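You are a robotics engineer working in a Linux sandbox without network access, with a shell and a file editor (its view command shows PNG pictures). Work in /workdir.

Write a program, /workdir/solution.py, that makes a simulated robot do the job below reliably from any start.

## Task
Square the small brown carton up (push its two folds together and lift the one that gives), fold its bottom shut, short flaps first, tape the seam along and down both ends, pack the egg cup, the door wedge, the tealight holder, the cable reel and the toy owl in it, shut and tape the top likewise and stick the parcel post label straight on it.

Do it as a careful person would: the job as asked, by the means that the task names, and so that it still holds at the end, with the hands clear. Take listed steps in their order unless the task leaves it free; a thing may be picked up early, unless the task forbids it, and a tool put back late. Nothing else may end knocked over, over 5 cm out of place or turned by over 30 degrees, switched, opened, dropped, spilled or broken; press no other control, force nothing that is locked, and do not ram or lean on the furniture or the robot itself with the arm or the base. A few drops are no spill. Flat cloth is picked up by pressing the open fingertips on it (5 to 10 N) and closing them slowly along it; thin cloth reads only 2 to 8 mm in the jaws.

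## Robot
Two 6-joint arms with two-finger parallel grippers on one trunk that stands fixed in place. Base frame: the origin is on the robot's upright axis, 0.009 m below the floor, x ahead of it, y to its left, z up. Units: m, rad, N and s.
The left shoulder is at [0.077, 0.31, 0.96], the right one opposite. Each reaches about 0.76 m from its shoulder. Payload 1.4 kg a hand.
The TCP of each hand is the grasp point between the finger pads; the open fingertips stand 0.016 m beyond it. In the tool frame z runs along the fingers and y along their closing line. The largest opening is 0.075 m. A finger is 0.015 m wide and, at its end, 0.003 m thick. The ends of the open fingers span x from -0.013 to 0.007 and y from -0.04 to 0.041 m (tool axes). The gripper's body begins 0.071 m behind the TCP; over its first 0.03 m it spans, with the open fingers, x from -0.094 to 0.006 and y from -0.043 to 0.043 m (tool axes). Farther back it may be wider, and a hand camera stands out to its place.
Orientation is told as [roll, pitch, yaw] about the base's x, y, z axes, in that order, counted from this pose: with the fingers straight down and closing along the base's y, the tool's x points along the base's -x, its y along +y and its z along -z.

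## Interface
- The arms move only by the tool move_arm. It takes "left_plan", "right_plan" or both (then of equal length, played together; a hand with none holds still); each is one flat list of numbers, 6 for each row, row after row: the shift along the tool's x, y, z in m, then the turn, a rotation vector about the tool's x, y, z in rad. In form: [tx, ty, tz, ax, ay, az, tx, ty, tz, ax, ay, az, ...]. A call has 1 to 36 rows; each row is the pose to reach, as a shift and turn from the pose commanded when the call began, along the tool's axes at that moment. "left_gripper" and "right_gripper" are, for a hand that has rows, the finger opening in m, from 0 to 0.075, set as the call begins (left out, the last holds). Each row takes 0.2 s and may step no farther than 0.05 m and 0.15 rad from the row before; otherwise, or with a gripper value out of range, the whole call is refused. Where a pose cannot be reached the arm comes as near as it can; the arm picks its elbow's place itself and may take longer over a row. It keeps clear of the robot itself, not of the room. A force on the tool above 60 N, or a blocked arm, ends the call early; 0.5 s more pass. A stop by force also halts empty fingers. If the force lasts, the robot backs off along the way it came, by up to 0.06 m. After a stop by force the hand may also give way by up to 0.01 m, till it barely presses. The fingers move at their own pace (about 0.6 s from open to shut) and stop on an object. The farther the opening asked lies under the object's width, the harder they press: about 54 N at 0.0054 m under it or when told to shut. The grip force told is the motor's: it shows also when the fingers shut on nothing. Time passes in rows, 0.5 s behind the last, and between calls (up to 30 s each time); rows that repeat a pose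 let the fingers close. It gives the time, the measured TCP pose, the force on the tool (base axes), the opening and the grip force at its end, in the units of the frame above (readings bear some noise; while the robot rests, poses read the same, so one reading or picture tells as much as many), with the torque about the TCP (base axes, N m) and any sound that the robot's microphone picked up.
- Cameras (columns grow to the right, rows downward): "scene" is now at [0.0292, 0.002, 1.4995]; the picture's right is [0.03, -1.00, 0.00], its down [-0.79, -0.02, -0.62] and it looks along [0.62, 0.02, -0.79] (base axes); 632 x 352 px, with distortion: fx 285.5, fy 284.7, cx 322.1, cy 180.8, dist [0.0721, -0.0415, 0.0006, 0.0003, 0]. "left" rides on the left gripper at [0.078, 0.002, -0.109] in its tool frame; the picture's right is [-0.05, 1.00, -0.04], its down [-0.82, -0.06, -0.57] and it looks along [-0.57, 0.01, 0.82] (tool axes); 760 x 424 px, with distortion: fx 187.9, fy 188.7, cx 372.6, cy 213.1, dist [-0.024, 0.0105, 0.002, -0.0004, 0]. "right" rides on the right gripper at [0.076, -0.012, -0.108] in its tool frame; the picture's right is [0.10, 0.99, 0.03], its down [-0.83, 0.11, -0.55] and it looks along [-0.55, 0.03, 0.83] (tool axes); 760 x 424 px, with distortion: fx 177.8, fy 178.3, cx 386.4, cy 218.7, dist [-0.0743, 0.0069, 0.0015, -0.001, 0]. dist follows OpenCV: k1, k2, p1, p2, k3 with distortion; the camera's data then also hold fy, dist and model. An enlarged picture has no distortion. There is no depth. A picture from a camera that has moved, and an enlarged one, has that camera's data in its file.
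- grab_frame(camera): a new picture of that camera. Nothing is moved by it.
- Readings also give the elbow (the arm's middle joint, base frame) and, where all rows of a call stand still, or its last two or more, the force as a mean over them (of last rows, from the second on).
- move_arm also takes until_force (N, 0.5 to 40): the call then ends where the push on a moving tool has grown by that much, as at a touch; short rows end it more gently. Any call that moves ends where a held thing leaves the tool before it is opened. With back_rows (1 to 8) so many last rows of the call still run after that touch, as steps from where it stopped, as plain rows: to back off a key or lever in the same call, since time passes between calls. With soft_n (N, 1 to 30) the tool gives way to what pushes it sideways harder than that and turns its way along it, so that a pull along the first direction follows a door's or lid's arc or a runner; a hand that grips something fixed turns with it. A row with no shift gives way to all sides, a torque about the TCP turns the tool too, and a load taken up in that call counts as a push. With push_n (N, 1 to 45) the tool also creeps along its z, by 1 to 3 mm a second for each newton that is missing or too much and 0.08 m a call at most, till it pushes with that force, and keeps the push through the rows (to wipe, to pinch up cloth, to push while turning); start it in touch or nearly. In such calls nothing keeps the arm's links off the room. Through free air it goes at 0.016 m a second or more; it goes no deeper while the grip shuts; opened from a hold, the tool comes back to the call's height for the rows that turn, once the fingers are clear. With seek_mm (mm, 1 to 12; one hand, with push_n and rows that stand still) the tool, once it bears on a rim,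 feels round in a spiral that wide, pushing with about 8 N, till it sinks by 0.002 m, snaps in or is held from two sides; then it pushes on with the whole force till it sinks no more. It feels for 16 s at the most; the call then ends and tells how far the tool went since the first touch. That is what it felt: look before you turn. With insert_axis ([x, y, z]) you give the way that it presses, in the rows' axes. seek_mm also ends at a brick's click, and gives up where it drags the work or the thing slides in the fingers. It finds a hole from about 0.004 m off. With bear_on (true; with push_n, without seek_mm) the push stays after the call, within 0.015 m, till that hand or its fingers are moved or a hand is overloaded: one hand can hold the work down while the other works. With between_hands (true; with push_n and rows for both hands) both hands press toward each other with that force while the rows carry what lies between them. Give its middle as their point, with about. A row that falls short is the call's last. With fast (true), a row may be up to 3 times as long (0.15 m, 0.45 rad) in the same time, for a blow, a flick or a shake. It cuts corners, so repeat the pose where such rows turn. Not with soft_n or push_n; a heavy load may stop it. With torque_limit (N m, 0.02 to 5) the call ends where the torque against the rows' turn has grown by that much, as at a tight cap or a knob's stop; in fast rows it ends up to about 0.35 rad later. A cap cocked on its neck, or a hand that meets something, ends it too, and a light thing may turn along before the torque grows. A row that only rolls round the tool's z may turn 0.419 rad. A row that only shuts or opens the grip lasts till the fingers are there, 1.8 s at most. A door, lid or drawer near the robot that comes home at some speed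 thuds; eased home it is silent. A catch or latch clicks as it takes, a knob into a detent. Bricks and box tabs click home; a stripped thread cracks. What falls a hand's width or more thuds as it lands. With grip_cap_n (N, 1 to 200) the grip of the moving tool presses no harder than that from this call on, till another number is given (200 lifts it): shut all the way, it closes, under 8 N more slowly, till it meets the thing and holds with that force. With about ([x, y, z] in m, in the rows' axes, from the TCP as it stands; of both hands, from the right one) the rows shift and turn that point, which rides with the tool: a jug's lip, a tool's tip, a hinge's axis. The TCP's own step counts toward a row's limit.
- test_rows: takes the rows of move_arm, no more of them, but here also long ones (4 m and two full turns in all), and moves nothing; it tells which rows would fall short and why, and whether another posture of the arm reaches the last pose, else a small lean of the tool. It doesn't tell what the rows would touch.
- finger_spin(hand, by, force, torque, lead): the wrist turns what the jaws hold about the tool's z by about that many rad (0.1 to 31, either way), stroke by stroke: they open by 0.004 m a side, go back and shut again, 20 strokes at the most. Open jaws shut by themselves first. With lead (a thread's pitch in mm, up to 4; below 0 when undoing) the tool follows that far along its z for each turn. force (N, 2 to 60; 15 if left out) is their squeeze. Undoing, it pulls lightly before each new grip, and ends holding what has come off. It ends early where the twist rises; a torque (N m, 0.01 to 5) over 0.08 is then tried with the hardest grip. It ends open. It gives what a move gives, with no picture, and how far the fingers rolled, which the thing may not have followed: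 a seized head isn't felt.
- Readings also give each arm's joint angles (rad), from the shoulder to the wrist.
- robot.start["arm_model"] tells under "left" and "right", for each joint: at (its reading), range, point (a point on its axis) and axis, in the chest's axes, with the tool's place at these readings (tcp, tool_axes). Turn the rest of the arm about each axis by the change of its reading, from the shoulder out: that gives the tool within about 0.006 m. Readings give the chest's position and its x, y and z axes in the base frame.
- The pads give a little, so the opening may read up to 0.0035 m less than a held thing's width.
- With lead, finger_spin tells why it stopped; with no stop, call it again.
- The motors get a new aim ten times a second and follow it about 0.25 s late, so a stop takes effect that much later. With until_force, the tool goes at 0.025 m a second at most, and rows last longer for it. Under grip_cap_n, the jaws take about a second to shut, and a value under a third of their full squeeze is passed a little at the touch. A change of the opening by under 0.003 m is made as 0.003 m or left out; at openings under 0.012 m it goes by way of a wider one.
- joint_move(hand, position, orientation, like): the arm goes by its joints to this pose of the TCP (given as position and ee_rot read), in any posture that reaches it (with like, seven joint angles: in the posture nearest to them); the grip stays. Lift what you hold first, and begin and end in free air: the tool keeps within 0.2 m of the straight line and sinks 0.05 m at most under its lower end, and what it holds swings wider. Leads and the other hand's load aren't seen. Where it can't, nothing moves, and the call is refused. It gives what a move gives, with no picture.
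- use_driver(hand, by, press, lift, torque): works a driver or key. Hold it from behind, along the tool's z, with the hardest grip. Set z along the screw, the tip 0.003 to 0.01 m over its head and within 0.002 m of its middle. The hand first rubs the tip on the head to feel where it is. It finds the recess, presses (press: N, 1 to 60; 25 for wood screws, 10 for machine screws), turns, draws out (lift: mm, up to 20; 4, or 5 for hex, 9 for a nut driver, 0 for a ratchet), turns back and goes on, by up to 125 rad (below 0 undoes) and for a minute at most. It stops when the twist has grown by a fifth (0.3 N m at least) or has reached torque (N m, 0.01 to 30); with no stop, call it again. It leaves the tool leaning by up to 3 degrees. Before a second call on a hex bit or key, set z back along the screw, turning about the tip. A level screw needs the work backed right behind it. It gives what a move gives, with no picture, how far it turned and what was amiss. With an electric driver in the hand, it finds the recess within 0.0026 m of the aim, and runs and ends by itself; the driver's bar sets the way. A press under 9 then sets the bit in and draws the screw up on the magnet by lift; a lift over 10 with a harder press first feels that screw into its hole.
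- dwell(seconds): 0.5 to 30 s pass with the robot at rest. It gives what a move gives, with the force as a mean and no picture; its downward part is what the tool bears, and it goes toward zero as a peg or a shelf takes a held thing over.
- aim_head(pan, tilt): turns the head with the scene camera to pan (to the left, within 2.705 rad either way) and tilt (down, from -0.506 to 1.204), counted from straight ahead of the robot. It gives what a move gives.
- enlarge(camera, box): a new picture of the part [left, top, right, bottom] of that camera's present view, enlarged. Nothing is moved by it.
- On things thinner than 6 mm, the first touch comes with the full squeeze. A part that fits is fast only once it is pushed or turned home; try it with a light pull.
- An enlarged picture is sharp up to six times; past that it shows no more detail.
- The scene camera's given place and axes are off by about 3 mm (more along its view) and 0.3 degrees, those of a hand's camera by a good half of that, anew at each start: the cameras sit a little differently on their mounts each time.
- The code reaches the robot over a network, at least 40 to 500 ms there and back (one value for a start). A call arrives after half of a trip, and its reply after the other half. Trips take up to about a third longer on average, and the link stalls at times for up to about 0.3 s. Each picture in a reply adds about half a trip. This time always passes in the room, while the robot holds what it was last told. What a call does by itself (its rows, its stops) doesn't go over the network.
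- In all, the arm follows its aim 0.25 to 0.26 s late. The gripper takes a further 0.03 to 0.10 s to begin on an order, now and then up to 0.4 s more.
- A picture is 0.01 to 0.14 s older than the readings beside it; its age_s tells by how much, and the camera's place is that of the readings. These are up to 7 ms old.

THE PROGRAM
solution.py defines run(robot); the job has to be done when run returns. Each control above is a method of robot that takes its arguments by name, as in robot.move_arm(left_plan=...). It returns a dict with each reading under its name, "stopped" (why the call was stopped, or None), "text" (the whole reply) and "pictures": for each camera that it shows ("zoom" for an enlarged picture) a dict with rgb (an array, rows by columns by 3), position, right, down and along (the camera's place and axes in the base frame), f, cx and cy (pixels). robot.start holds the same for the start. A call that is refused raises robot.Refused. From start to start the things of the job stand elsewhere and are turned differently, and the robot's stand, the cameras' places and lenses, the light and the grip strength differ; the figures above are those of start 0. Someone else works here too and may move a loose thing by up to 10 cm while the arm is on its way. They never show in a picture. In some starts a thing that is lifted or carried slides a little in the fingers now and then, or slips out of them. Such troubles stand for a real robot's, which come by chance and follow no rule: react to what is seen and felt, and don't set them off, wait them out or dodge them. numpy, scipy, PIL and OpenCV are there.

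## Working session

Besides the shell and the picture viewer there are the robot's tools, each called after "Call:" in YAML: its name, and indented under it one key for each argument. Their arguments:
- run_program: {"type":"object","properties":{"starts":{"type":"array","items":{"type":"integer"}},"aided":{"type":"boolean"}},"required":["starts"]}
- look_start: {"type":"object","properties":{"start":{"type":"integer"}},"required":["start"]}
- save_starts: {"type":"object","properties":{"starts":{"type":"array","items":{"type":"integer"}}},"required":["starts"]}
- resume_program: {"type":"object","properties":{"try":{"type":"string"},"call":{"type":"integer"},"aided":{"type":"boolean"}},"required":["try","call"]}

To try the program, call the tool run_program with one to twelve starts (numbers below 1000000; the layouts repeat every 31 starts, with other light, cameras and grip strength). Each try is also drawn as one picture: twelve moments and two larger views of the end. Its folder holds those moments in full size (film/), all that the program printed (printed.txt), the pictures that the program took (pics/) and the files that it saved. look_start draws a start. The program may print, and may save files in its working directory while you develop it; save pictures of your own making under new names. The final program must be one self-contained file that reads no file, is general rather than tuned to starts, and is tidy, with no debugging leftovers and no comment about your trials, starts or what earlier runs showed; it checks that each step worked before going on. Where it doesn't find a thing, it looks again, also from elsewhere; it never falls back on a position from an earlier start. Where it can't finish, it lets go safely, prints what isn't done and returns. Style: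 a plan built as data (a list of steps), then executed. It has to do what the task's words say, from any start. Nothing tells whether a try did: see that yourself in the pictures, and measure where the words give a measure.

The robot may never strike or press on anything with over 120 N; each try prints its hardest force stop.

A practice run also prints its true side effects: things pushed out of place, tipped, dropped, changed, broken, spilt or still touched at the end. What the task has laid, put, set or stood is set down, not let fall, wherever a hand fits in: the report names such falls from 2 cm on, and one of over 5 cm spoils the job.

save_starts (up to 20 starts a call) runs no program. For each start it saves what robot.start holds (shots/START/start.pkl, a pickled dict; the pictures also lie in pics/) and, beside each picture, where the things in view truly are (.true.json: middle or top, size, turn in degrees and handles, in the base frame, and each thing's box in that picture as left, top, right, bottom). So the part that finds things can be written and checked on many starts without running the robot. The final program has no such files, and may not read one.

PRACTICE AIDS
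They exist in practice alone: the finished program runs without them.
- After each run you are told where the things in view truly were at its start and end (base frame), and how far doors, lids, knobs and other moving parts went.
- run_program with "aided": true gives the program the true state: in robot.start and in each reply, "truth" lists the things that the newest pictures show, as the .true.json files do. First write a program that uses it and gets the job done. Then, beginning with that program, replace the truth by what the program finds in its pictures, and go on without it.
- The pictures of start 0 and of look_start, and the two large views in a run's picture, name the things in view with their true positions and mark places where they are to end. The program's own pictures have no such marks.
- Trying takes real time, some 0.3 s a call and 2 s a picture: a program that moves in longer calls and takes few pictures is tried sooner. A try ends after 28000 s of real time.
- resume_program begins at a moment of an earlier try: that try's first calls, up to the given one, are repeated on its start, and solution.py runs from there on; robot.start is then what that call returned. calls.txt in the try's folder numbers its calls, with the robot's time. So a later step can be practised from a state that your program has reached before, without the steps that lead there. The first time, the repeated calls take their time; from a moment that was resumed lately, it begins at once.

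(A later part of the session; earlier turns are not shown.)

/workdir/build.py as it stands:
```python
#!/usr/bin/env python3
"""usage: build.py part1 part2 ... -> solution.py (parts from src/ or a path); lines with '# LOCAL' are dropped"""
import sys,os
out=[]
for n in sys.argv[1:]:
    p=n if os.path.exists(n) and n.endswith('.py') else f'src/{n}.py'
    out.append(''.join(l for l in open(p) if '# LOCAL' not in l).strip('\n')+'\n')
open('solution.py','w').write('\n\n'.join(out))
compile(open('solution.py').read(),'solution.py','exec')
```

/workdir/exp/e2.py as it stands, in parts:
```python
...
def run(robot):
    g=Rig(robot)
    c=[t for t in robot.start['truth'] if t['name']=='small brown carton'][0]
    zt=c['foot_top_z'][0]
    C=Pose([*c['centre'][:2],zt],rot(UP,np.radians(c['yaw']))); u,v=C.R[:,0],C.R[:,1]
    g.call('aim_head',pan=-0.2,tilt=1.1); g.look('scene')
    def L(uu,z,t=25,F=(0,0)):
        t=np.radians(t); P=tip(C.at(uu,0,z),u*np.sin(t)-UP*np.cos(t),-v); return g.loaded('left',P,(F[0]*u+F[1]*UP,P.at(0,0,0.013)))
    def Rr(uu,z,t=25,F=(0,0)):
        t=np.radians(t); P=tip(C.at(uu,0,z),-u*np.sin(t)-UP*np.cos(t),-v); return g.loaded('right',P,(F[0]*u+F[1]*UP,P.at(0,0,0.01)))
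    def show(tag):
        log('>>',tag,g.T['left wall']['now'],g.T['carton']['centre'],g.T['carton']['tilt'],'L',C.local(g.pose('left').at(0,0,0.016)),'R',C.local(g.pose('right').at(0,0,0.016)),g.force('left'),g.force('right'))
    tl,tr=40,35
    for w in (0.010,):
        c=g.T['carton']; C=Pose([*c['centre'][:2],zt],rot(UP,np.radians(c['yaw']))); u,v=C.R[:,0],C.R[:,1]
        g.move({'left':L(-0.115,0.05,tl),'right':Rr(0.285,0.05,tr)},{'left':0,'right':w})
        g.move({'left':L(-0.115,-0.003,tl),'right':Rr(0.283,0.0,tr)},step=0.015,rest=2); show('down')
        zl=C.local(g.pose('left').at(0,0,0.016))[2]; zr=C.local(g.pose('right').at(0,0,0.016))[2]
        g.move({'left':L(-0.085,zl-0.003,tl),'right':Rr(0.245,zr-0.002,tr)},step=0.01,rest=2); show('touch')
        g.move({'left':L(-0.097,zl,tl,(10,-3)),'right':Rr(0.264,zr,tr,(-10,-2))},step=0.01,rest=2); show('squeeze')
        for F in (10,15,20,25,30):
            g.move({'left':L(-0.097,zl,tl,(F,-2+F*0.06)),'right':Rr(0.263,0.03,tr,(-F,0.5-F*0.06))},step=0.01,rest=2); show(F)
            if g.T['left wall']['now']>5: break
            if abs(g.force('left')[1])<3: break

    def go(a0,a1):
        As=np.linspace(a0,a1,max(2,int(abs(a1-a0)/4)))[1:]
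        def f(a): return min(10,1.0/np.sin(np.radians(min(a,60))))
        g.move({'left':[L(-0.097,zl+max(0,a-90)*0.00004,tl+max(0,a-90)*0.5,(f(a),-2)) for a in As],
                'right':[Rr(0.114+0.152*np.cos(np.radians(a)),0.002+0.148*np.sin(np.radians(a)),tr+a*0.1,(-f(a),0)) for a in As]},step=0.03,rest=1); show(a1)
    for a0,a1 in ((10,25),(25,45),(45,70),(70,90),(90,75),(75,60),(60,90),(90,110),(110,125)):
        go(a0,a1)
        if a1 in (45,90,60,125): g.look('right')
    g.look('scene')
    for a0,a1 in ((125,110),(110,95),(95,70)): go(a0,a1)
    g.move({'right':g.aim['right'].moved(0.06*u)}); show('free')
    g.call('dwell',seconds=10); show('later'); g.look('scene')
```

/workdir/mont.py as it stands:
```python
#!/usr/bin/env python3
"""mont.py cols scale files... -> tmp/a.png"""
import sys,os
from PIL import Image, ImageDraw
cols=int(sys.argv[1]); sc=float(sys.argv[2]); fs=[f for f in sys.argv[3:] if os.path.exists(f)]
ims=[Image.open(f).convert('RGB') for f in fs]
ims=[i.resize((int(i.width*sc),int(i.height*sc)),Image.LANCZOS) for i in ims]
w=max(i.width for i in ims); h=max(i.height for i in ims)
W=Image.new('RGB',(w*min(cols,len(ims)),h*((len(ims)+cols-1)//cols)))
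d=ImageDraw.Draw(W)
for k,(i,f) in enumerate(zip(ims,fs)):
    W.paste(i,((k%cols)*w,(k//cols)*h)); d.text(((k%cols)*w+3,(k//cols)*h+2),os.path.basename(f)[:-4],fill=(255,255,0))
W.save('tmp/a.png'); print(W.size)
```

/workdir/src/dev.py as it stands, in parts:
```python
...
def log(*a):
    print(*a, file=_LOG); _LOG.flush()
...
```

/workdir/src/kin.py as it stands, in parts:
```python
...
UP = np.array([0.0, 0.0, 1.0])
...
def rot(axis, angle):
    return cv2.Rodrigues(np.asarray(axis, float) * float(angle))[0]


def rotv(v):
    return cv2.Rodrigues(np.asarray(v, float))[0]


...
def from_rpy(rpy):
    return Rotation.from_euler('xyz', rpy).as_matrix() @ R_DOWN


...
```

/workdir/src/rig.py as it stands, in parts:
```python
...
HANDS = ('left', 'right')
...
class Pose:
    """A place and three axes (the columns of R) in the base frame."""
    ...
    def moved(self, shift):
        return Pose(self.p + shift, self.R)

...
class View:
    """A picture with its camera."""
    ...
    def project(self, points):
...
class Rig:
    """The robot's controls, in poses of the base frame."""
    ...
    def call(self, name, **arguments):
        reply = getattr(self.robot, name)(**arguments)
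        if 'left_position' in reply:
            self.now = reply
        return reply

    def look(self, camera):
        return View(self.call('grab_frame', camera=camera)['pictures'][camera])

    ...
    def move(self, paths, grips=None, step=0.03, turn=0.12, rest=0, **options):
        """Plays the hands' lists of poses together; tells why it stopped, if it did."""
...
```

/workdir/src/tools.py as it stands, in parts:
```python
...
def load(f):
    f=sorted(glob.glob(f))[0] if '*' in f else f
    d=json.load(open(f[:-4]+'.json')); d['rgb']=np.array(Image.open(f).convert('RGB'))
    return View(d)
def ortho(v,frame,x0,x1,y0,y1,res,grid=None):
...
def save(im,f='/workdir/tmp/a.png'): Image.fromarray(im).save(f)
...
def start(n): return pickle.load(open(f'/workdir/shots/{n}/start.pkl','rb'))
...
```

View /workdir/tmp/a.png

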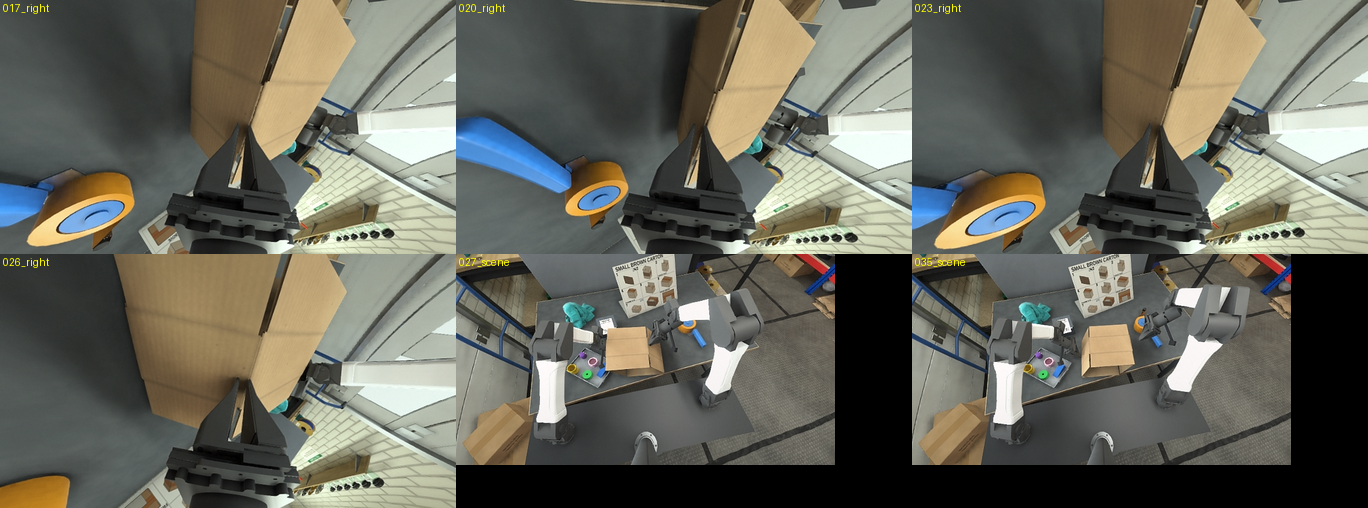

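```bash
cd /workdir; cat >> src/dev.py <<'EOF'
def resumed(robot, run, n):
    """A Rig as it was after call n of that run."""
    import glob
    run = glob.glob('/workdir/runs/%s*' % run)[0]
    s = pickle.load(open('/workdir/shots/0/start.pkl', 'rb'))
    if 'arm_model' not in robot.start: robot.start['arm_model'] = s['arm_model']; log('no arm model')
    rs = []
    with open(run + '/rec.pkl', 'rb') as f:
        while len(rs) < n: rs.append(pickle.load(f))
    last = [r for r in rs if 'left_position' in r][-1]
    for k, v in last.items(): robot.start.setdefault(k, v)
    g = Rig(robot); g.n = n; g.T = {}
    s0 = pickle.load(open(run + '/start.pkl', 'rb')) if glob.glob(run + '/start.pkl') else pickle.load(open('/workdir/shots/%s/start.pkl' % run.split('start')[1].split('_')[0], 'rb'))
    pickle.dump(s0, open('start.pkl', 'wb'))
    P = lambda r, h: Pose(r[h + '_position'], from_rpy(r[h + '_ee_rot']))
    g.aim = {h: P(s0, h) for h in HANDS}
    for r in rs:
        a = r['args']
        with open('rec.pkl', 'ab') as f: pickle.dump(r, f)
        for t in r.get('truth', []): g.T[t['name'].replace('small brown carton ', '').replace('small brown ', '')] = dict(t, n=r['n'])
        for h in HANDS:
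            if r['name'] == 'joint_move' and a['hand'] == h: g.aim[h] = Pose(a['position'], from_rpy(a['orientation']))
            elif h + '_plan' in a and r['name'] == 'move_arm':
                l = a[h + '_plan'][-6:]
                g.aim[h] = P(r, h) if r['stopped'] or 'out of reach' in r['text'] else g.aim[h] * Pose(l[:3], rotv(l[3:]))
    return g
EOF
grep -n "^#\|>> 125" runs/014_start3/log.txt | sed -n 19,25p
python3 - <<'EOF'
s=open('exp/e2.py').read()
s=s.replace("g=Rig(robot)","g=resumed(robot,'014',21)").replace("c=[t for t in robot.start['truth'] if t['name']=='small brown carton'][0]","c={'foot_top_z':[0.745],'centre':[0.396,-0.068],'yaw':-95}")
s=s.replace("    g.call('aim_head',pan=-0.2,tilt=1.1); g.look('scene')\n","    g.look('scene')\n")
i=s.index("    for w in"); j=s.index("    def go(")
s=s[:i]+"    zl=0.0052\n"+s[j:]
i=s.index("    for a0,a1 in ((10,25)")
s=s[:i]+'''    def free():
        P=g.aim['right']; g.move({'right':P.moved(0.05*u)}); show('free'); g.move({'right':P})
    g.call('dwell',seconds=30)
    go(125,70); free()
    go(70,125); go(125,145); g.look('scene'); go(145,80); free()
    go(80,125); go(125,160); g.look('scene'); go(160,85); free()
'''
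s=s.replace("tl+max(0,a-90)*0.5","min(62,tl+max(0,a-90)*0.5)").replace("g.T['left wall']['now']","[t['now'] for n,t in g.T.items() if 'wall' in n and t['n']==g.n]")
open('exp/e3.py','w').write(s)
EOF
./build.py kin rig dev exp/e3.py
```

```text
57:#19 grab_frame t=None {'camera': 'right'}
58:#20 move_arm t=27.4 
62:#21 move_arm t=28.7 
65:>> 125 126.6 [0.394, -0.075, 0.752] 2 L [-0.1029 -0.0007  0.0065] R [0.0328 0.0017 0.1257] [-0.2  6.2  2.2] [-0.4 -3.5  1.6]
66:#22 grab_frame t=None {'camera': 'right'}
67:#23 grab_frame t=None {'camera': 'scene'}
68:#24 move_arm t=30.5 
```

Call:
resume_program:
  try: "014_start3"
  call: 21
  aided: true

```text
start 3: the program ran to its end; ended at 89 s after 17 calls; force stops 0; side effects: none; picture: runs/015_start3/film.png
truly, at the start (base frame, m): small brown carton middle [0.396, -0.068, 0.746], turned -95.0 degrees; egg cup middle [0.378, 0.333, 0.771], turned 122.0 degrees; small brown carton inside top [0.352, -0.065, 0.823], turned -95.0 degrees; door wedge middle [0.343, 0.177, 0.764], turned 136.0 degrees; tealight holder middle [0.402, 0.225, 0.765], turned -14.0 degrees; cable reel middle [0.331, 0.258, 0.762], turned -177.0 degrees; toy owl middle [0.461, 0.284, 0.767], turned 38.0 degrees; parcel post label middle [0.613, 0.117, 0.82], turned -82.0 degrees; small brown carton left bottom flap middle [0.315, -0.026, 0.753], turned to 0.0 degrees (shut 90.0, open 0.0); small brown carton front bottom flap middle [0.308, -0.061, 0.746], turned to 0.0 degrees (shut 90.0, open 0.0); order tray middle [0.384, 0.242, 0.752], turned -39.0 degrees; small brown carton left wall middle [0.399, -0.033, 0.753], turned to 2.0 degrees (shut 90.0, open 0.0); small brown carton back bottom flap middle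 [0.295, -0.21, 0.756], turned to 0.0 degrees (shut 90.0, open 0.0); small brown carton back wall middle [0.383, -0.218, 0.756], turned to 178.0 degrees (shut 90.0, open 0.0); small brown carton left top flap middle [0.484, -0.041, 0.753], turned to 0.0 degrees (shut 90.0, open 0.0); small brown carton front top flap middle [0.485, -0.076, 0.746], turned to 0.0 degrees (shut 90.0, open 0.0)
truly, at the end (base frame, m): small brown carton middle [0.379, -0.063, 0.746], turned -103.0 degrees; egg cup middle [0.377, 0.335, 0.771], turned 122.0 degrees; small brown carton inside top [0.336, -0.053, 0.823], turned -103.0 degrees; door wedge middle [0.342, 0.179, 0.764], turned 136.0 degrees; tealight holder middle [0.401, 0.227, 0.765], turned -14.0 degrees; cable reel middle [0.33, 0.26, 0.762], turned -177.0 degrees; toy owl middle [0.46, 0.285, 0.767], turned 38.0 degrees; parcel post label middle [0.613, 0.117, 0.82], turned -82.0 degrees; small brown carton left wall middle [0.404, 0.048, 0.823], turned to 91.3 degrees (shut 90.0, open 0.0); small brown carton right wall middle [0.354, -0.17, 0.823], turned to 91.3 degrees (shut 90.0, open 0.0); small brown carton left top flap middle [0.487, 0.028, 0.823], turned to 1.3 degrees (shut 90.0, open 0.0); small brown carton right top flap middle [0.437, -0.189, 0.823], turned to 0.0 degrees (shut 90.0, open 0.0); small brown carton left bottom flap middle [0.322, 0.067, 0.823], turned to -0.0 degrees (shut 90.0, open 0.0); small brown carton back wall middle [0.38, -0.059, 0.9], turned to 88.7 degrees (shut 90.0, open 0.0); small brown carton front top flap middle [0.466, -0.082, 0.747], turned to 1.2 degrees (shut 90.0, open 0.0); small brown carton right bottom flap middle [0.272, -0.151, 0.823], turned to 0.0 degrees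 (shut 90.0, open 0.0)
truly, parts that move: small brown carton left bottom flap turns from 90 (shut) to 0 (open) degrees: 0 at the start, 0 to 0 on the way, -0 at the end; small brown carton front bottom flap turns from 90 (shut) to 0 (open) degrees: 0 at the start, 0 to 0.7 on the way, 0.7 at the end; small brown carton left wall turns from 90 (shut) to 0 (open) degrees: 2 at the start, 2 to 135 on the way, 91.3 at the end; small brown carton back bottom flap turns from 90 (shut) to 0 (open) degrees: 0 at the start, 0 to 0 on the way, 0 at the end; small brown carton back wall turns from 90 (shut) to 0 (open) degrees: 178 at the start, 45 to 178 on the way, 88.7 at the end; small brown carton left top flap turns from 90 (shut) to 0 (open) degrees: 0 at the start, 0 to 1.3 on the way, 1.3 at the end; small brown carton front top flap turns from 90 (shut) to 0 (open) degrees: 0 at the start, 0 to 1.2 on the way, 1.2 at the end; small brown carton back top flap turns from 90 (shut) to 0 (open) degrees: 0 at the start, 0 to 0 on the way, 0 at the end
```

```bash
cd /workdir; R=$(ls -d runs/* | tail -1); ./mont.py 3 0.7 $(ls $R/pics/*.png | tail -2); grep ">>\|!!\|no arm" $R/log.txt; head -3 $R/calls.txt; tail -1 $R/calls.txt
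```

```text
(884, 246)
>> 70 [80.2, 99.8, 80.2] [0.388, -0.073, 0.746] 0 L [-0.0994  0.0021  0.0059] R [ 0.1591 -0.001   0.1445] [0.7 2.4 3.8] [-1.6  1.3  0.3]
>> free [80.2, 80.2] [0.388, -0.073, 0.746] 0 L [-0.0994  0.0021  0.0059] R [ 0.2094 -0.0008  0.1441] [0.8 4.  5.2] [-2.   0.7 -0.2]
>> 125 [128.0, 52.0, 128.0] [0.389, -0.078, 0.753] 2 L [-0.1026 -0.0006  0.0068] R [0.0331 0.0012 0.1245] [0.3 3.3 2.1] [-1.8 -4.1  0.7]
>> 145 [135.0, 45.0, 135.0] [0.395, -0.068, 0.751] 2 L [-0.1109  0.0021  0.0074] R [0.0107 0.0101 0.1111] [ 0.9 11.  -1.5] [ -3.2 -18.6  14.2]
>> 80 [88.0, 92.0, 88.0] [0.384, -0.064, 0.746] 0 L [-0.1066  0.0063  0.0061] R [ 0.135  -0.0011  0.152 ] [0.4 4.7 4.2] [ 0.3  0.  -0.4]
>> free [88.0, 88.0] [0.384, -0.064, 0.746] 0 L [-0.1066  0.0063  0.0061] R [ 0.185  -0.0015  0.1515] [1.6 7.1 7.6] [-1.1  0.5 -0.1]
>> 125 [124.5, 55.5, 124.5] [0.383, -0.066, 0.749] 1 L [-0.1095  0.0039  0.0066] R [0.0306 0.0022 0.1262] [-1.4  6.5  1.7] [-0.4 -2.8  0.7]
>> 160 [135.0, 45.0, 135.0] [0.394, -0.052, 0.75] 2 L [-0.1244  0.0074  0.0069] R [-0.0066  0.0183  0.1087] [ 0.5 19.2 -3.6] [ -6.1 -30.2  23.5]
>> 85 [91.4, 88.6, 91.4] [0.379, -0.063, 0.746] 0 L [-0.106   0.0119  0.0062] R [ 0.1207 -0.0029  0.1505] [2.  4.8 4.8] [-0.9 -0.2 -0.1]
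>> free [91.3, 91.3] [0.379, -0.063, 0.746] 0 L [-0.1059  0.0119  0.0062] R [ 0.1709 -0.002   0.1526] [2.2 6.3 5.4] [-1.6  1.6 -0.2]
1 1.3 s aim_head
2 1.5 s grab_frame
3 4.5 s move_arm
38 88.5 s move_arm
```

View /workdir/tmp/a.png

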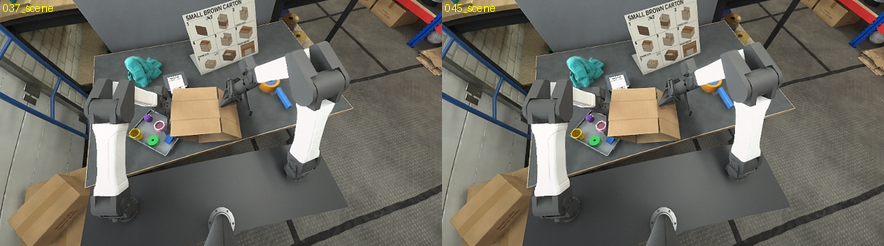

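```bash
cd /workdir
cat > tmp/t.py <<'EOF'
import sys; sys.path.insert(0,'src')
from tools import *
ims=[]
F=Pose([0,0,0.745],np.array([[0,1,0],[-1,0,0],[0,0,1.]]))
for i in range(31):
    v=View(start(i)['pictures']['scene'])
    im=ortho(v,F,-0.45,0.8,0.1,0.95,0.0048)
    for b,r in (((0.06,0.3),0.6),((0.06,-0.3),0.4)):
        cv2.circle(im,(int((-b[1]+0.45)/0.0048),int((0.95-b[0])/0.0048)),int(r/0.0048),(255,0,0),1)
    cv2.putText(im,str(i),(3,14),0,0.5,(255,255,0),2)
    ims.append(im)
ims+= [ims[0]*0]*5
save(np.vstack([np.hstack(ims[k*6:k*6+6]) for k in range(6)]))
EOF
python3 tmp/t.py
```

```text
(no output)
```

View /workdir/tmp/a.png

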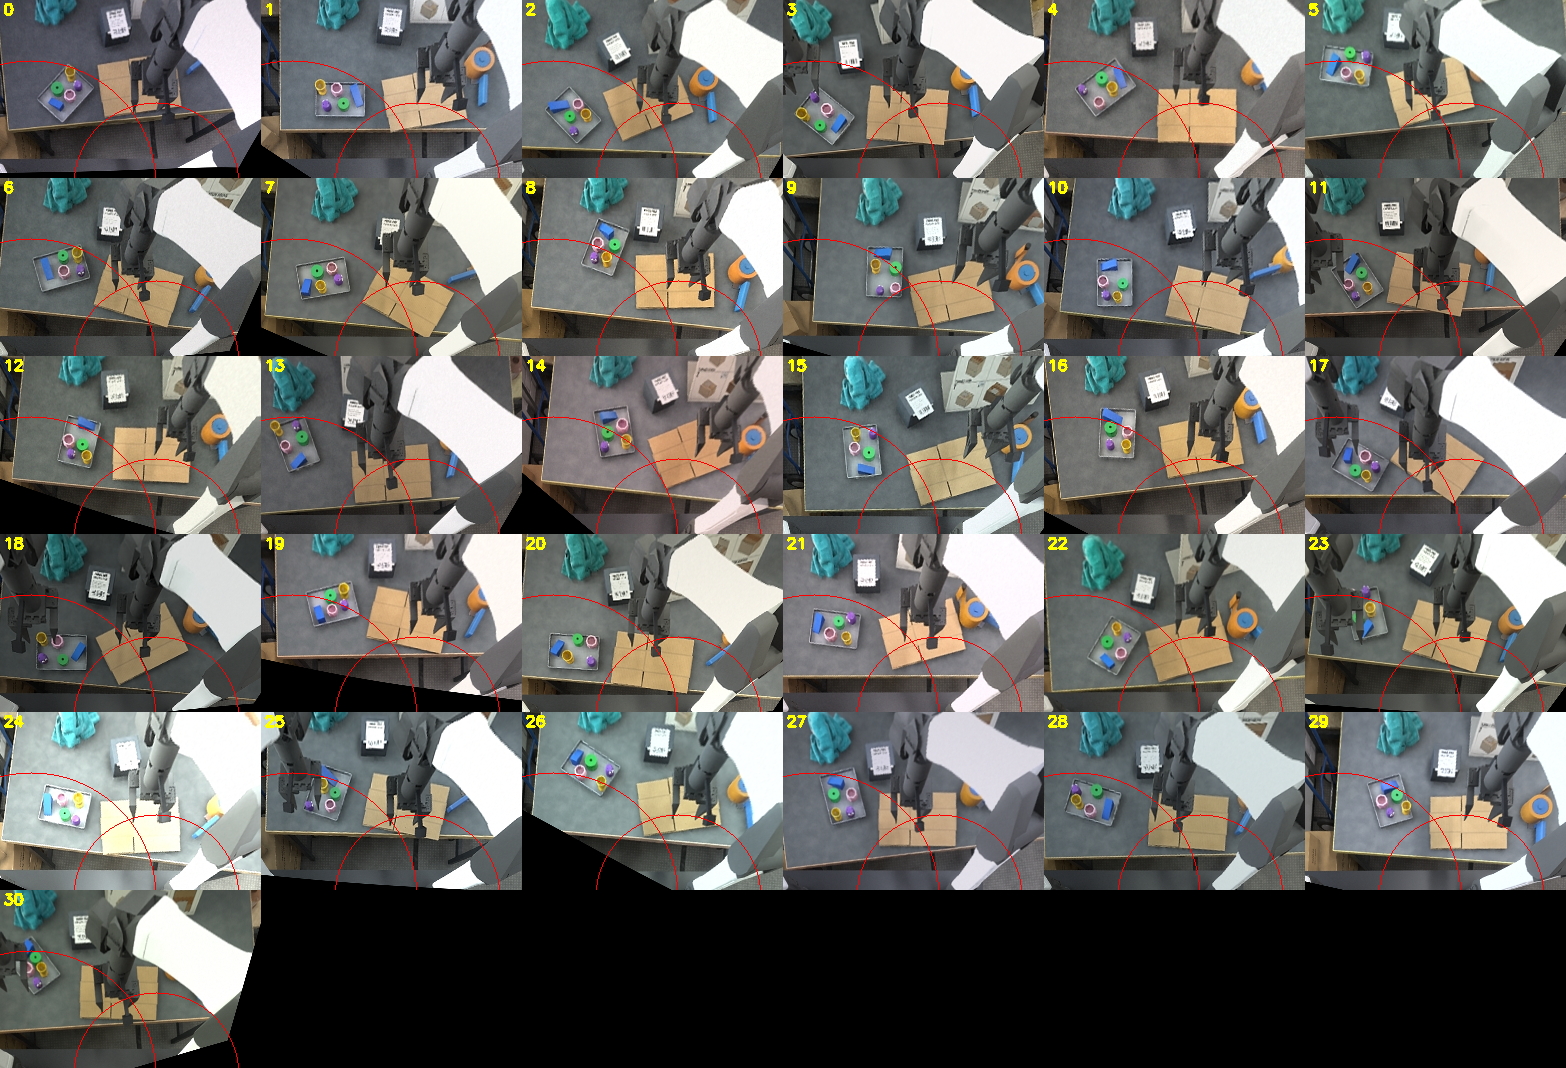

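```bash
cd /workdir; cat > tmp/t.py <<'EOF'
import sys; sys.path.insert(0,'src')
from tools import *
C=Pose([0.521,-0.143,0.749+0.012],rot(UP,np.radians(-82)))
a=ortho(load('runs/004_start0/pics/006_zoom.png'),C,-0.13,0.28,-0.14,0.14,0.0005,0.02)
v=load('runs/010_start3/pics/005_scene.png')
b=ortho(v,Pose([0,0,0.893],np.array([[0,1,0],[-1,0,0],[0,0,1.]])),-0.6,0.6,-0.3,0.82,0.002,0.1)
save(np.hstack([a[:560],b[:560]]))
for i in (24,18,11,14,8,22):
    s=start(i); t=[t for c in ('scene','right') for t in json.load(open(f'shots/{i}/pics/000_{c}.true.json'))['things'] if 'left wall' in t['name']][0]
    for c in ('scene','right','left'):
        v=View(s['pictures'][c]); o=[]
        for d in ([0,0,0],[0.05,0.1,0]):
            x,y=v.project(np.array(t['centre'])+d).astype(int)
            if 2<x<v.w-2 and 2<y<v.h-2: o.append(v.rgb[y-1:y+2,x-1:x+2].mean((0,1)).astype(int))
        print(i,c,*o,end=' | ')
    print()
EOF
python3 tmp/t.py
```

```text
24 scene [254 255 215] [163 176 172] | 24 right [193 148 103] [187 149 111] | 24 left [223 187 144] [100 104 107] | 
18 scene [139 120  86] [84 78 65] | 18 right [242 206 146] [251 215 155] | 18 left [199 161 114] [103  90  75] | 
11 scene [170 139 102] [91 94 90] | 11 right [196 157 124] [48 42 40] | 11 left [194 166 128] [71 73 71] | 
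14 scene [198 146 103] [200 157 122] | 14 right [199 175 120] [127 137 140] | 14 left [163 128  95] [164 132 101] | 
8 scene [228 187 127] [112 114 111] | 8 right [234 199 149] [45 43 43] | 8 left [214 191 142] [110 112 108] | 
22 scene [167 139  92] [72 75 73] | 22 right [216 167 117] [102  98  97] | 22 left [189 153 109] [136 113  87] | 
```

View /workdir/tmp/a.png

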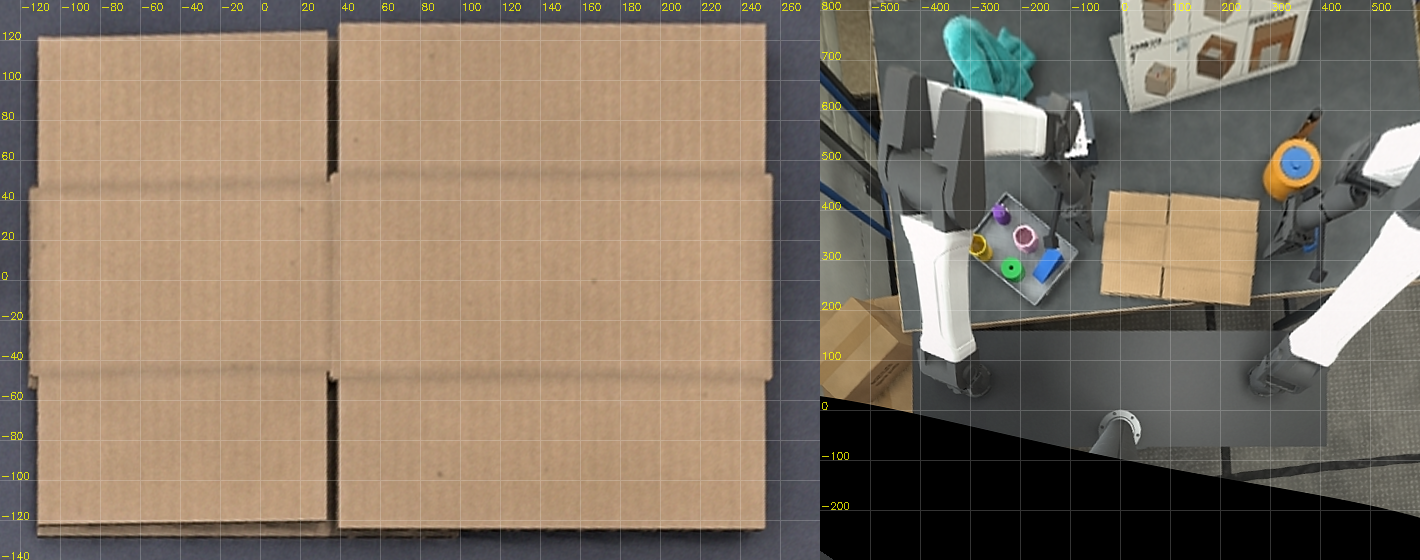

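```bash
cd /workdir && ls && wc -l src/*.py exp/*.py && nproc && free -g
```

```text
build.py
exp
mont.py
pics
runs
shots
solution.py
src
start0
tmp
   66 src/dev.py
   74 src/kin.py
  178 src/rig.py
   33 src/tools.py
   30 exp/e1.py
   39 exp/e2.py
   27 exp/e3.py
  447 total
2
               total        used        free      shared  buff/cache   available
Mem:               3           0           3           0           0           3
Swap:              0           0           0
```

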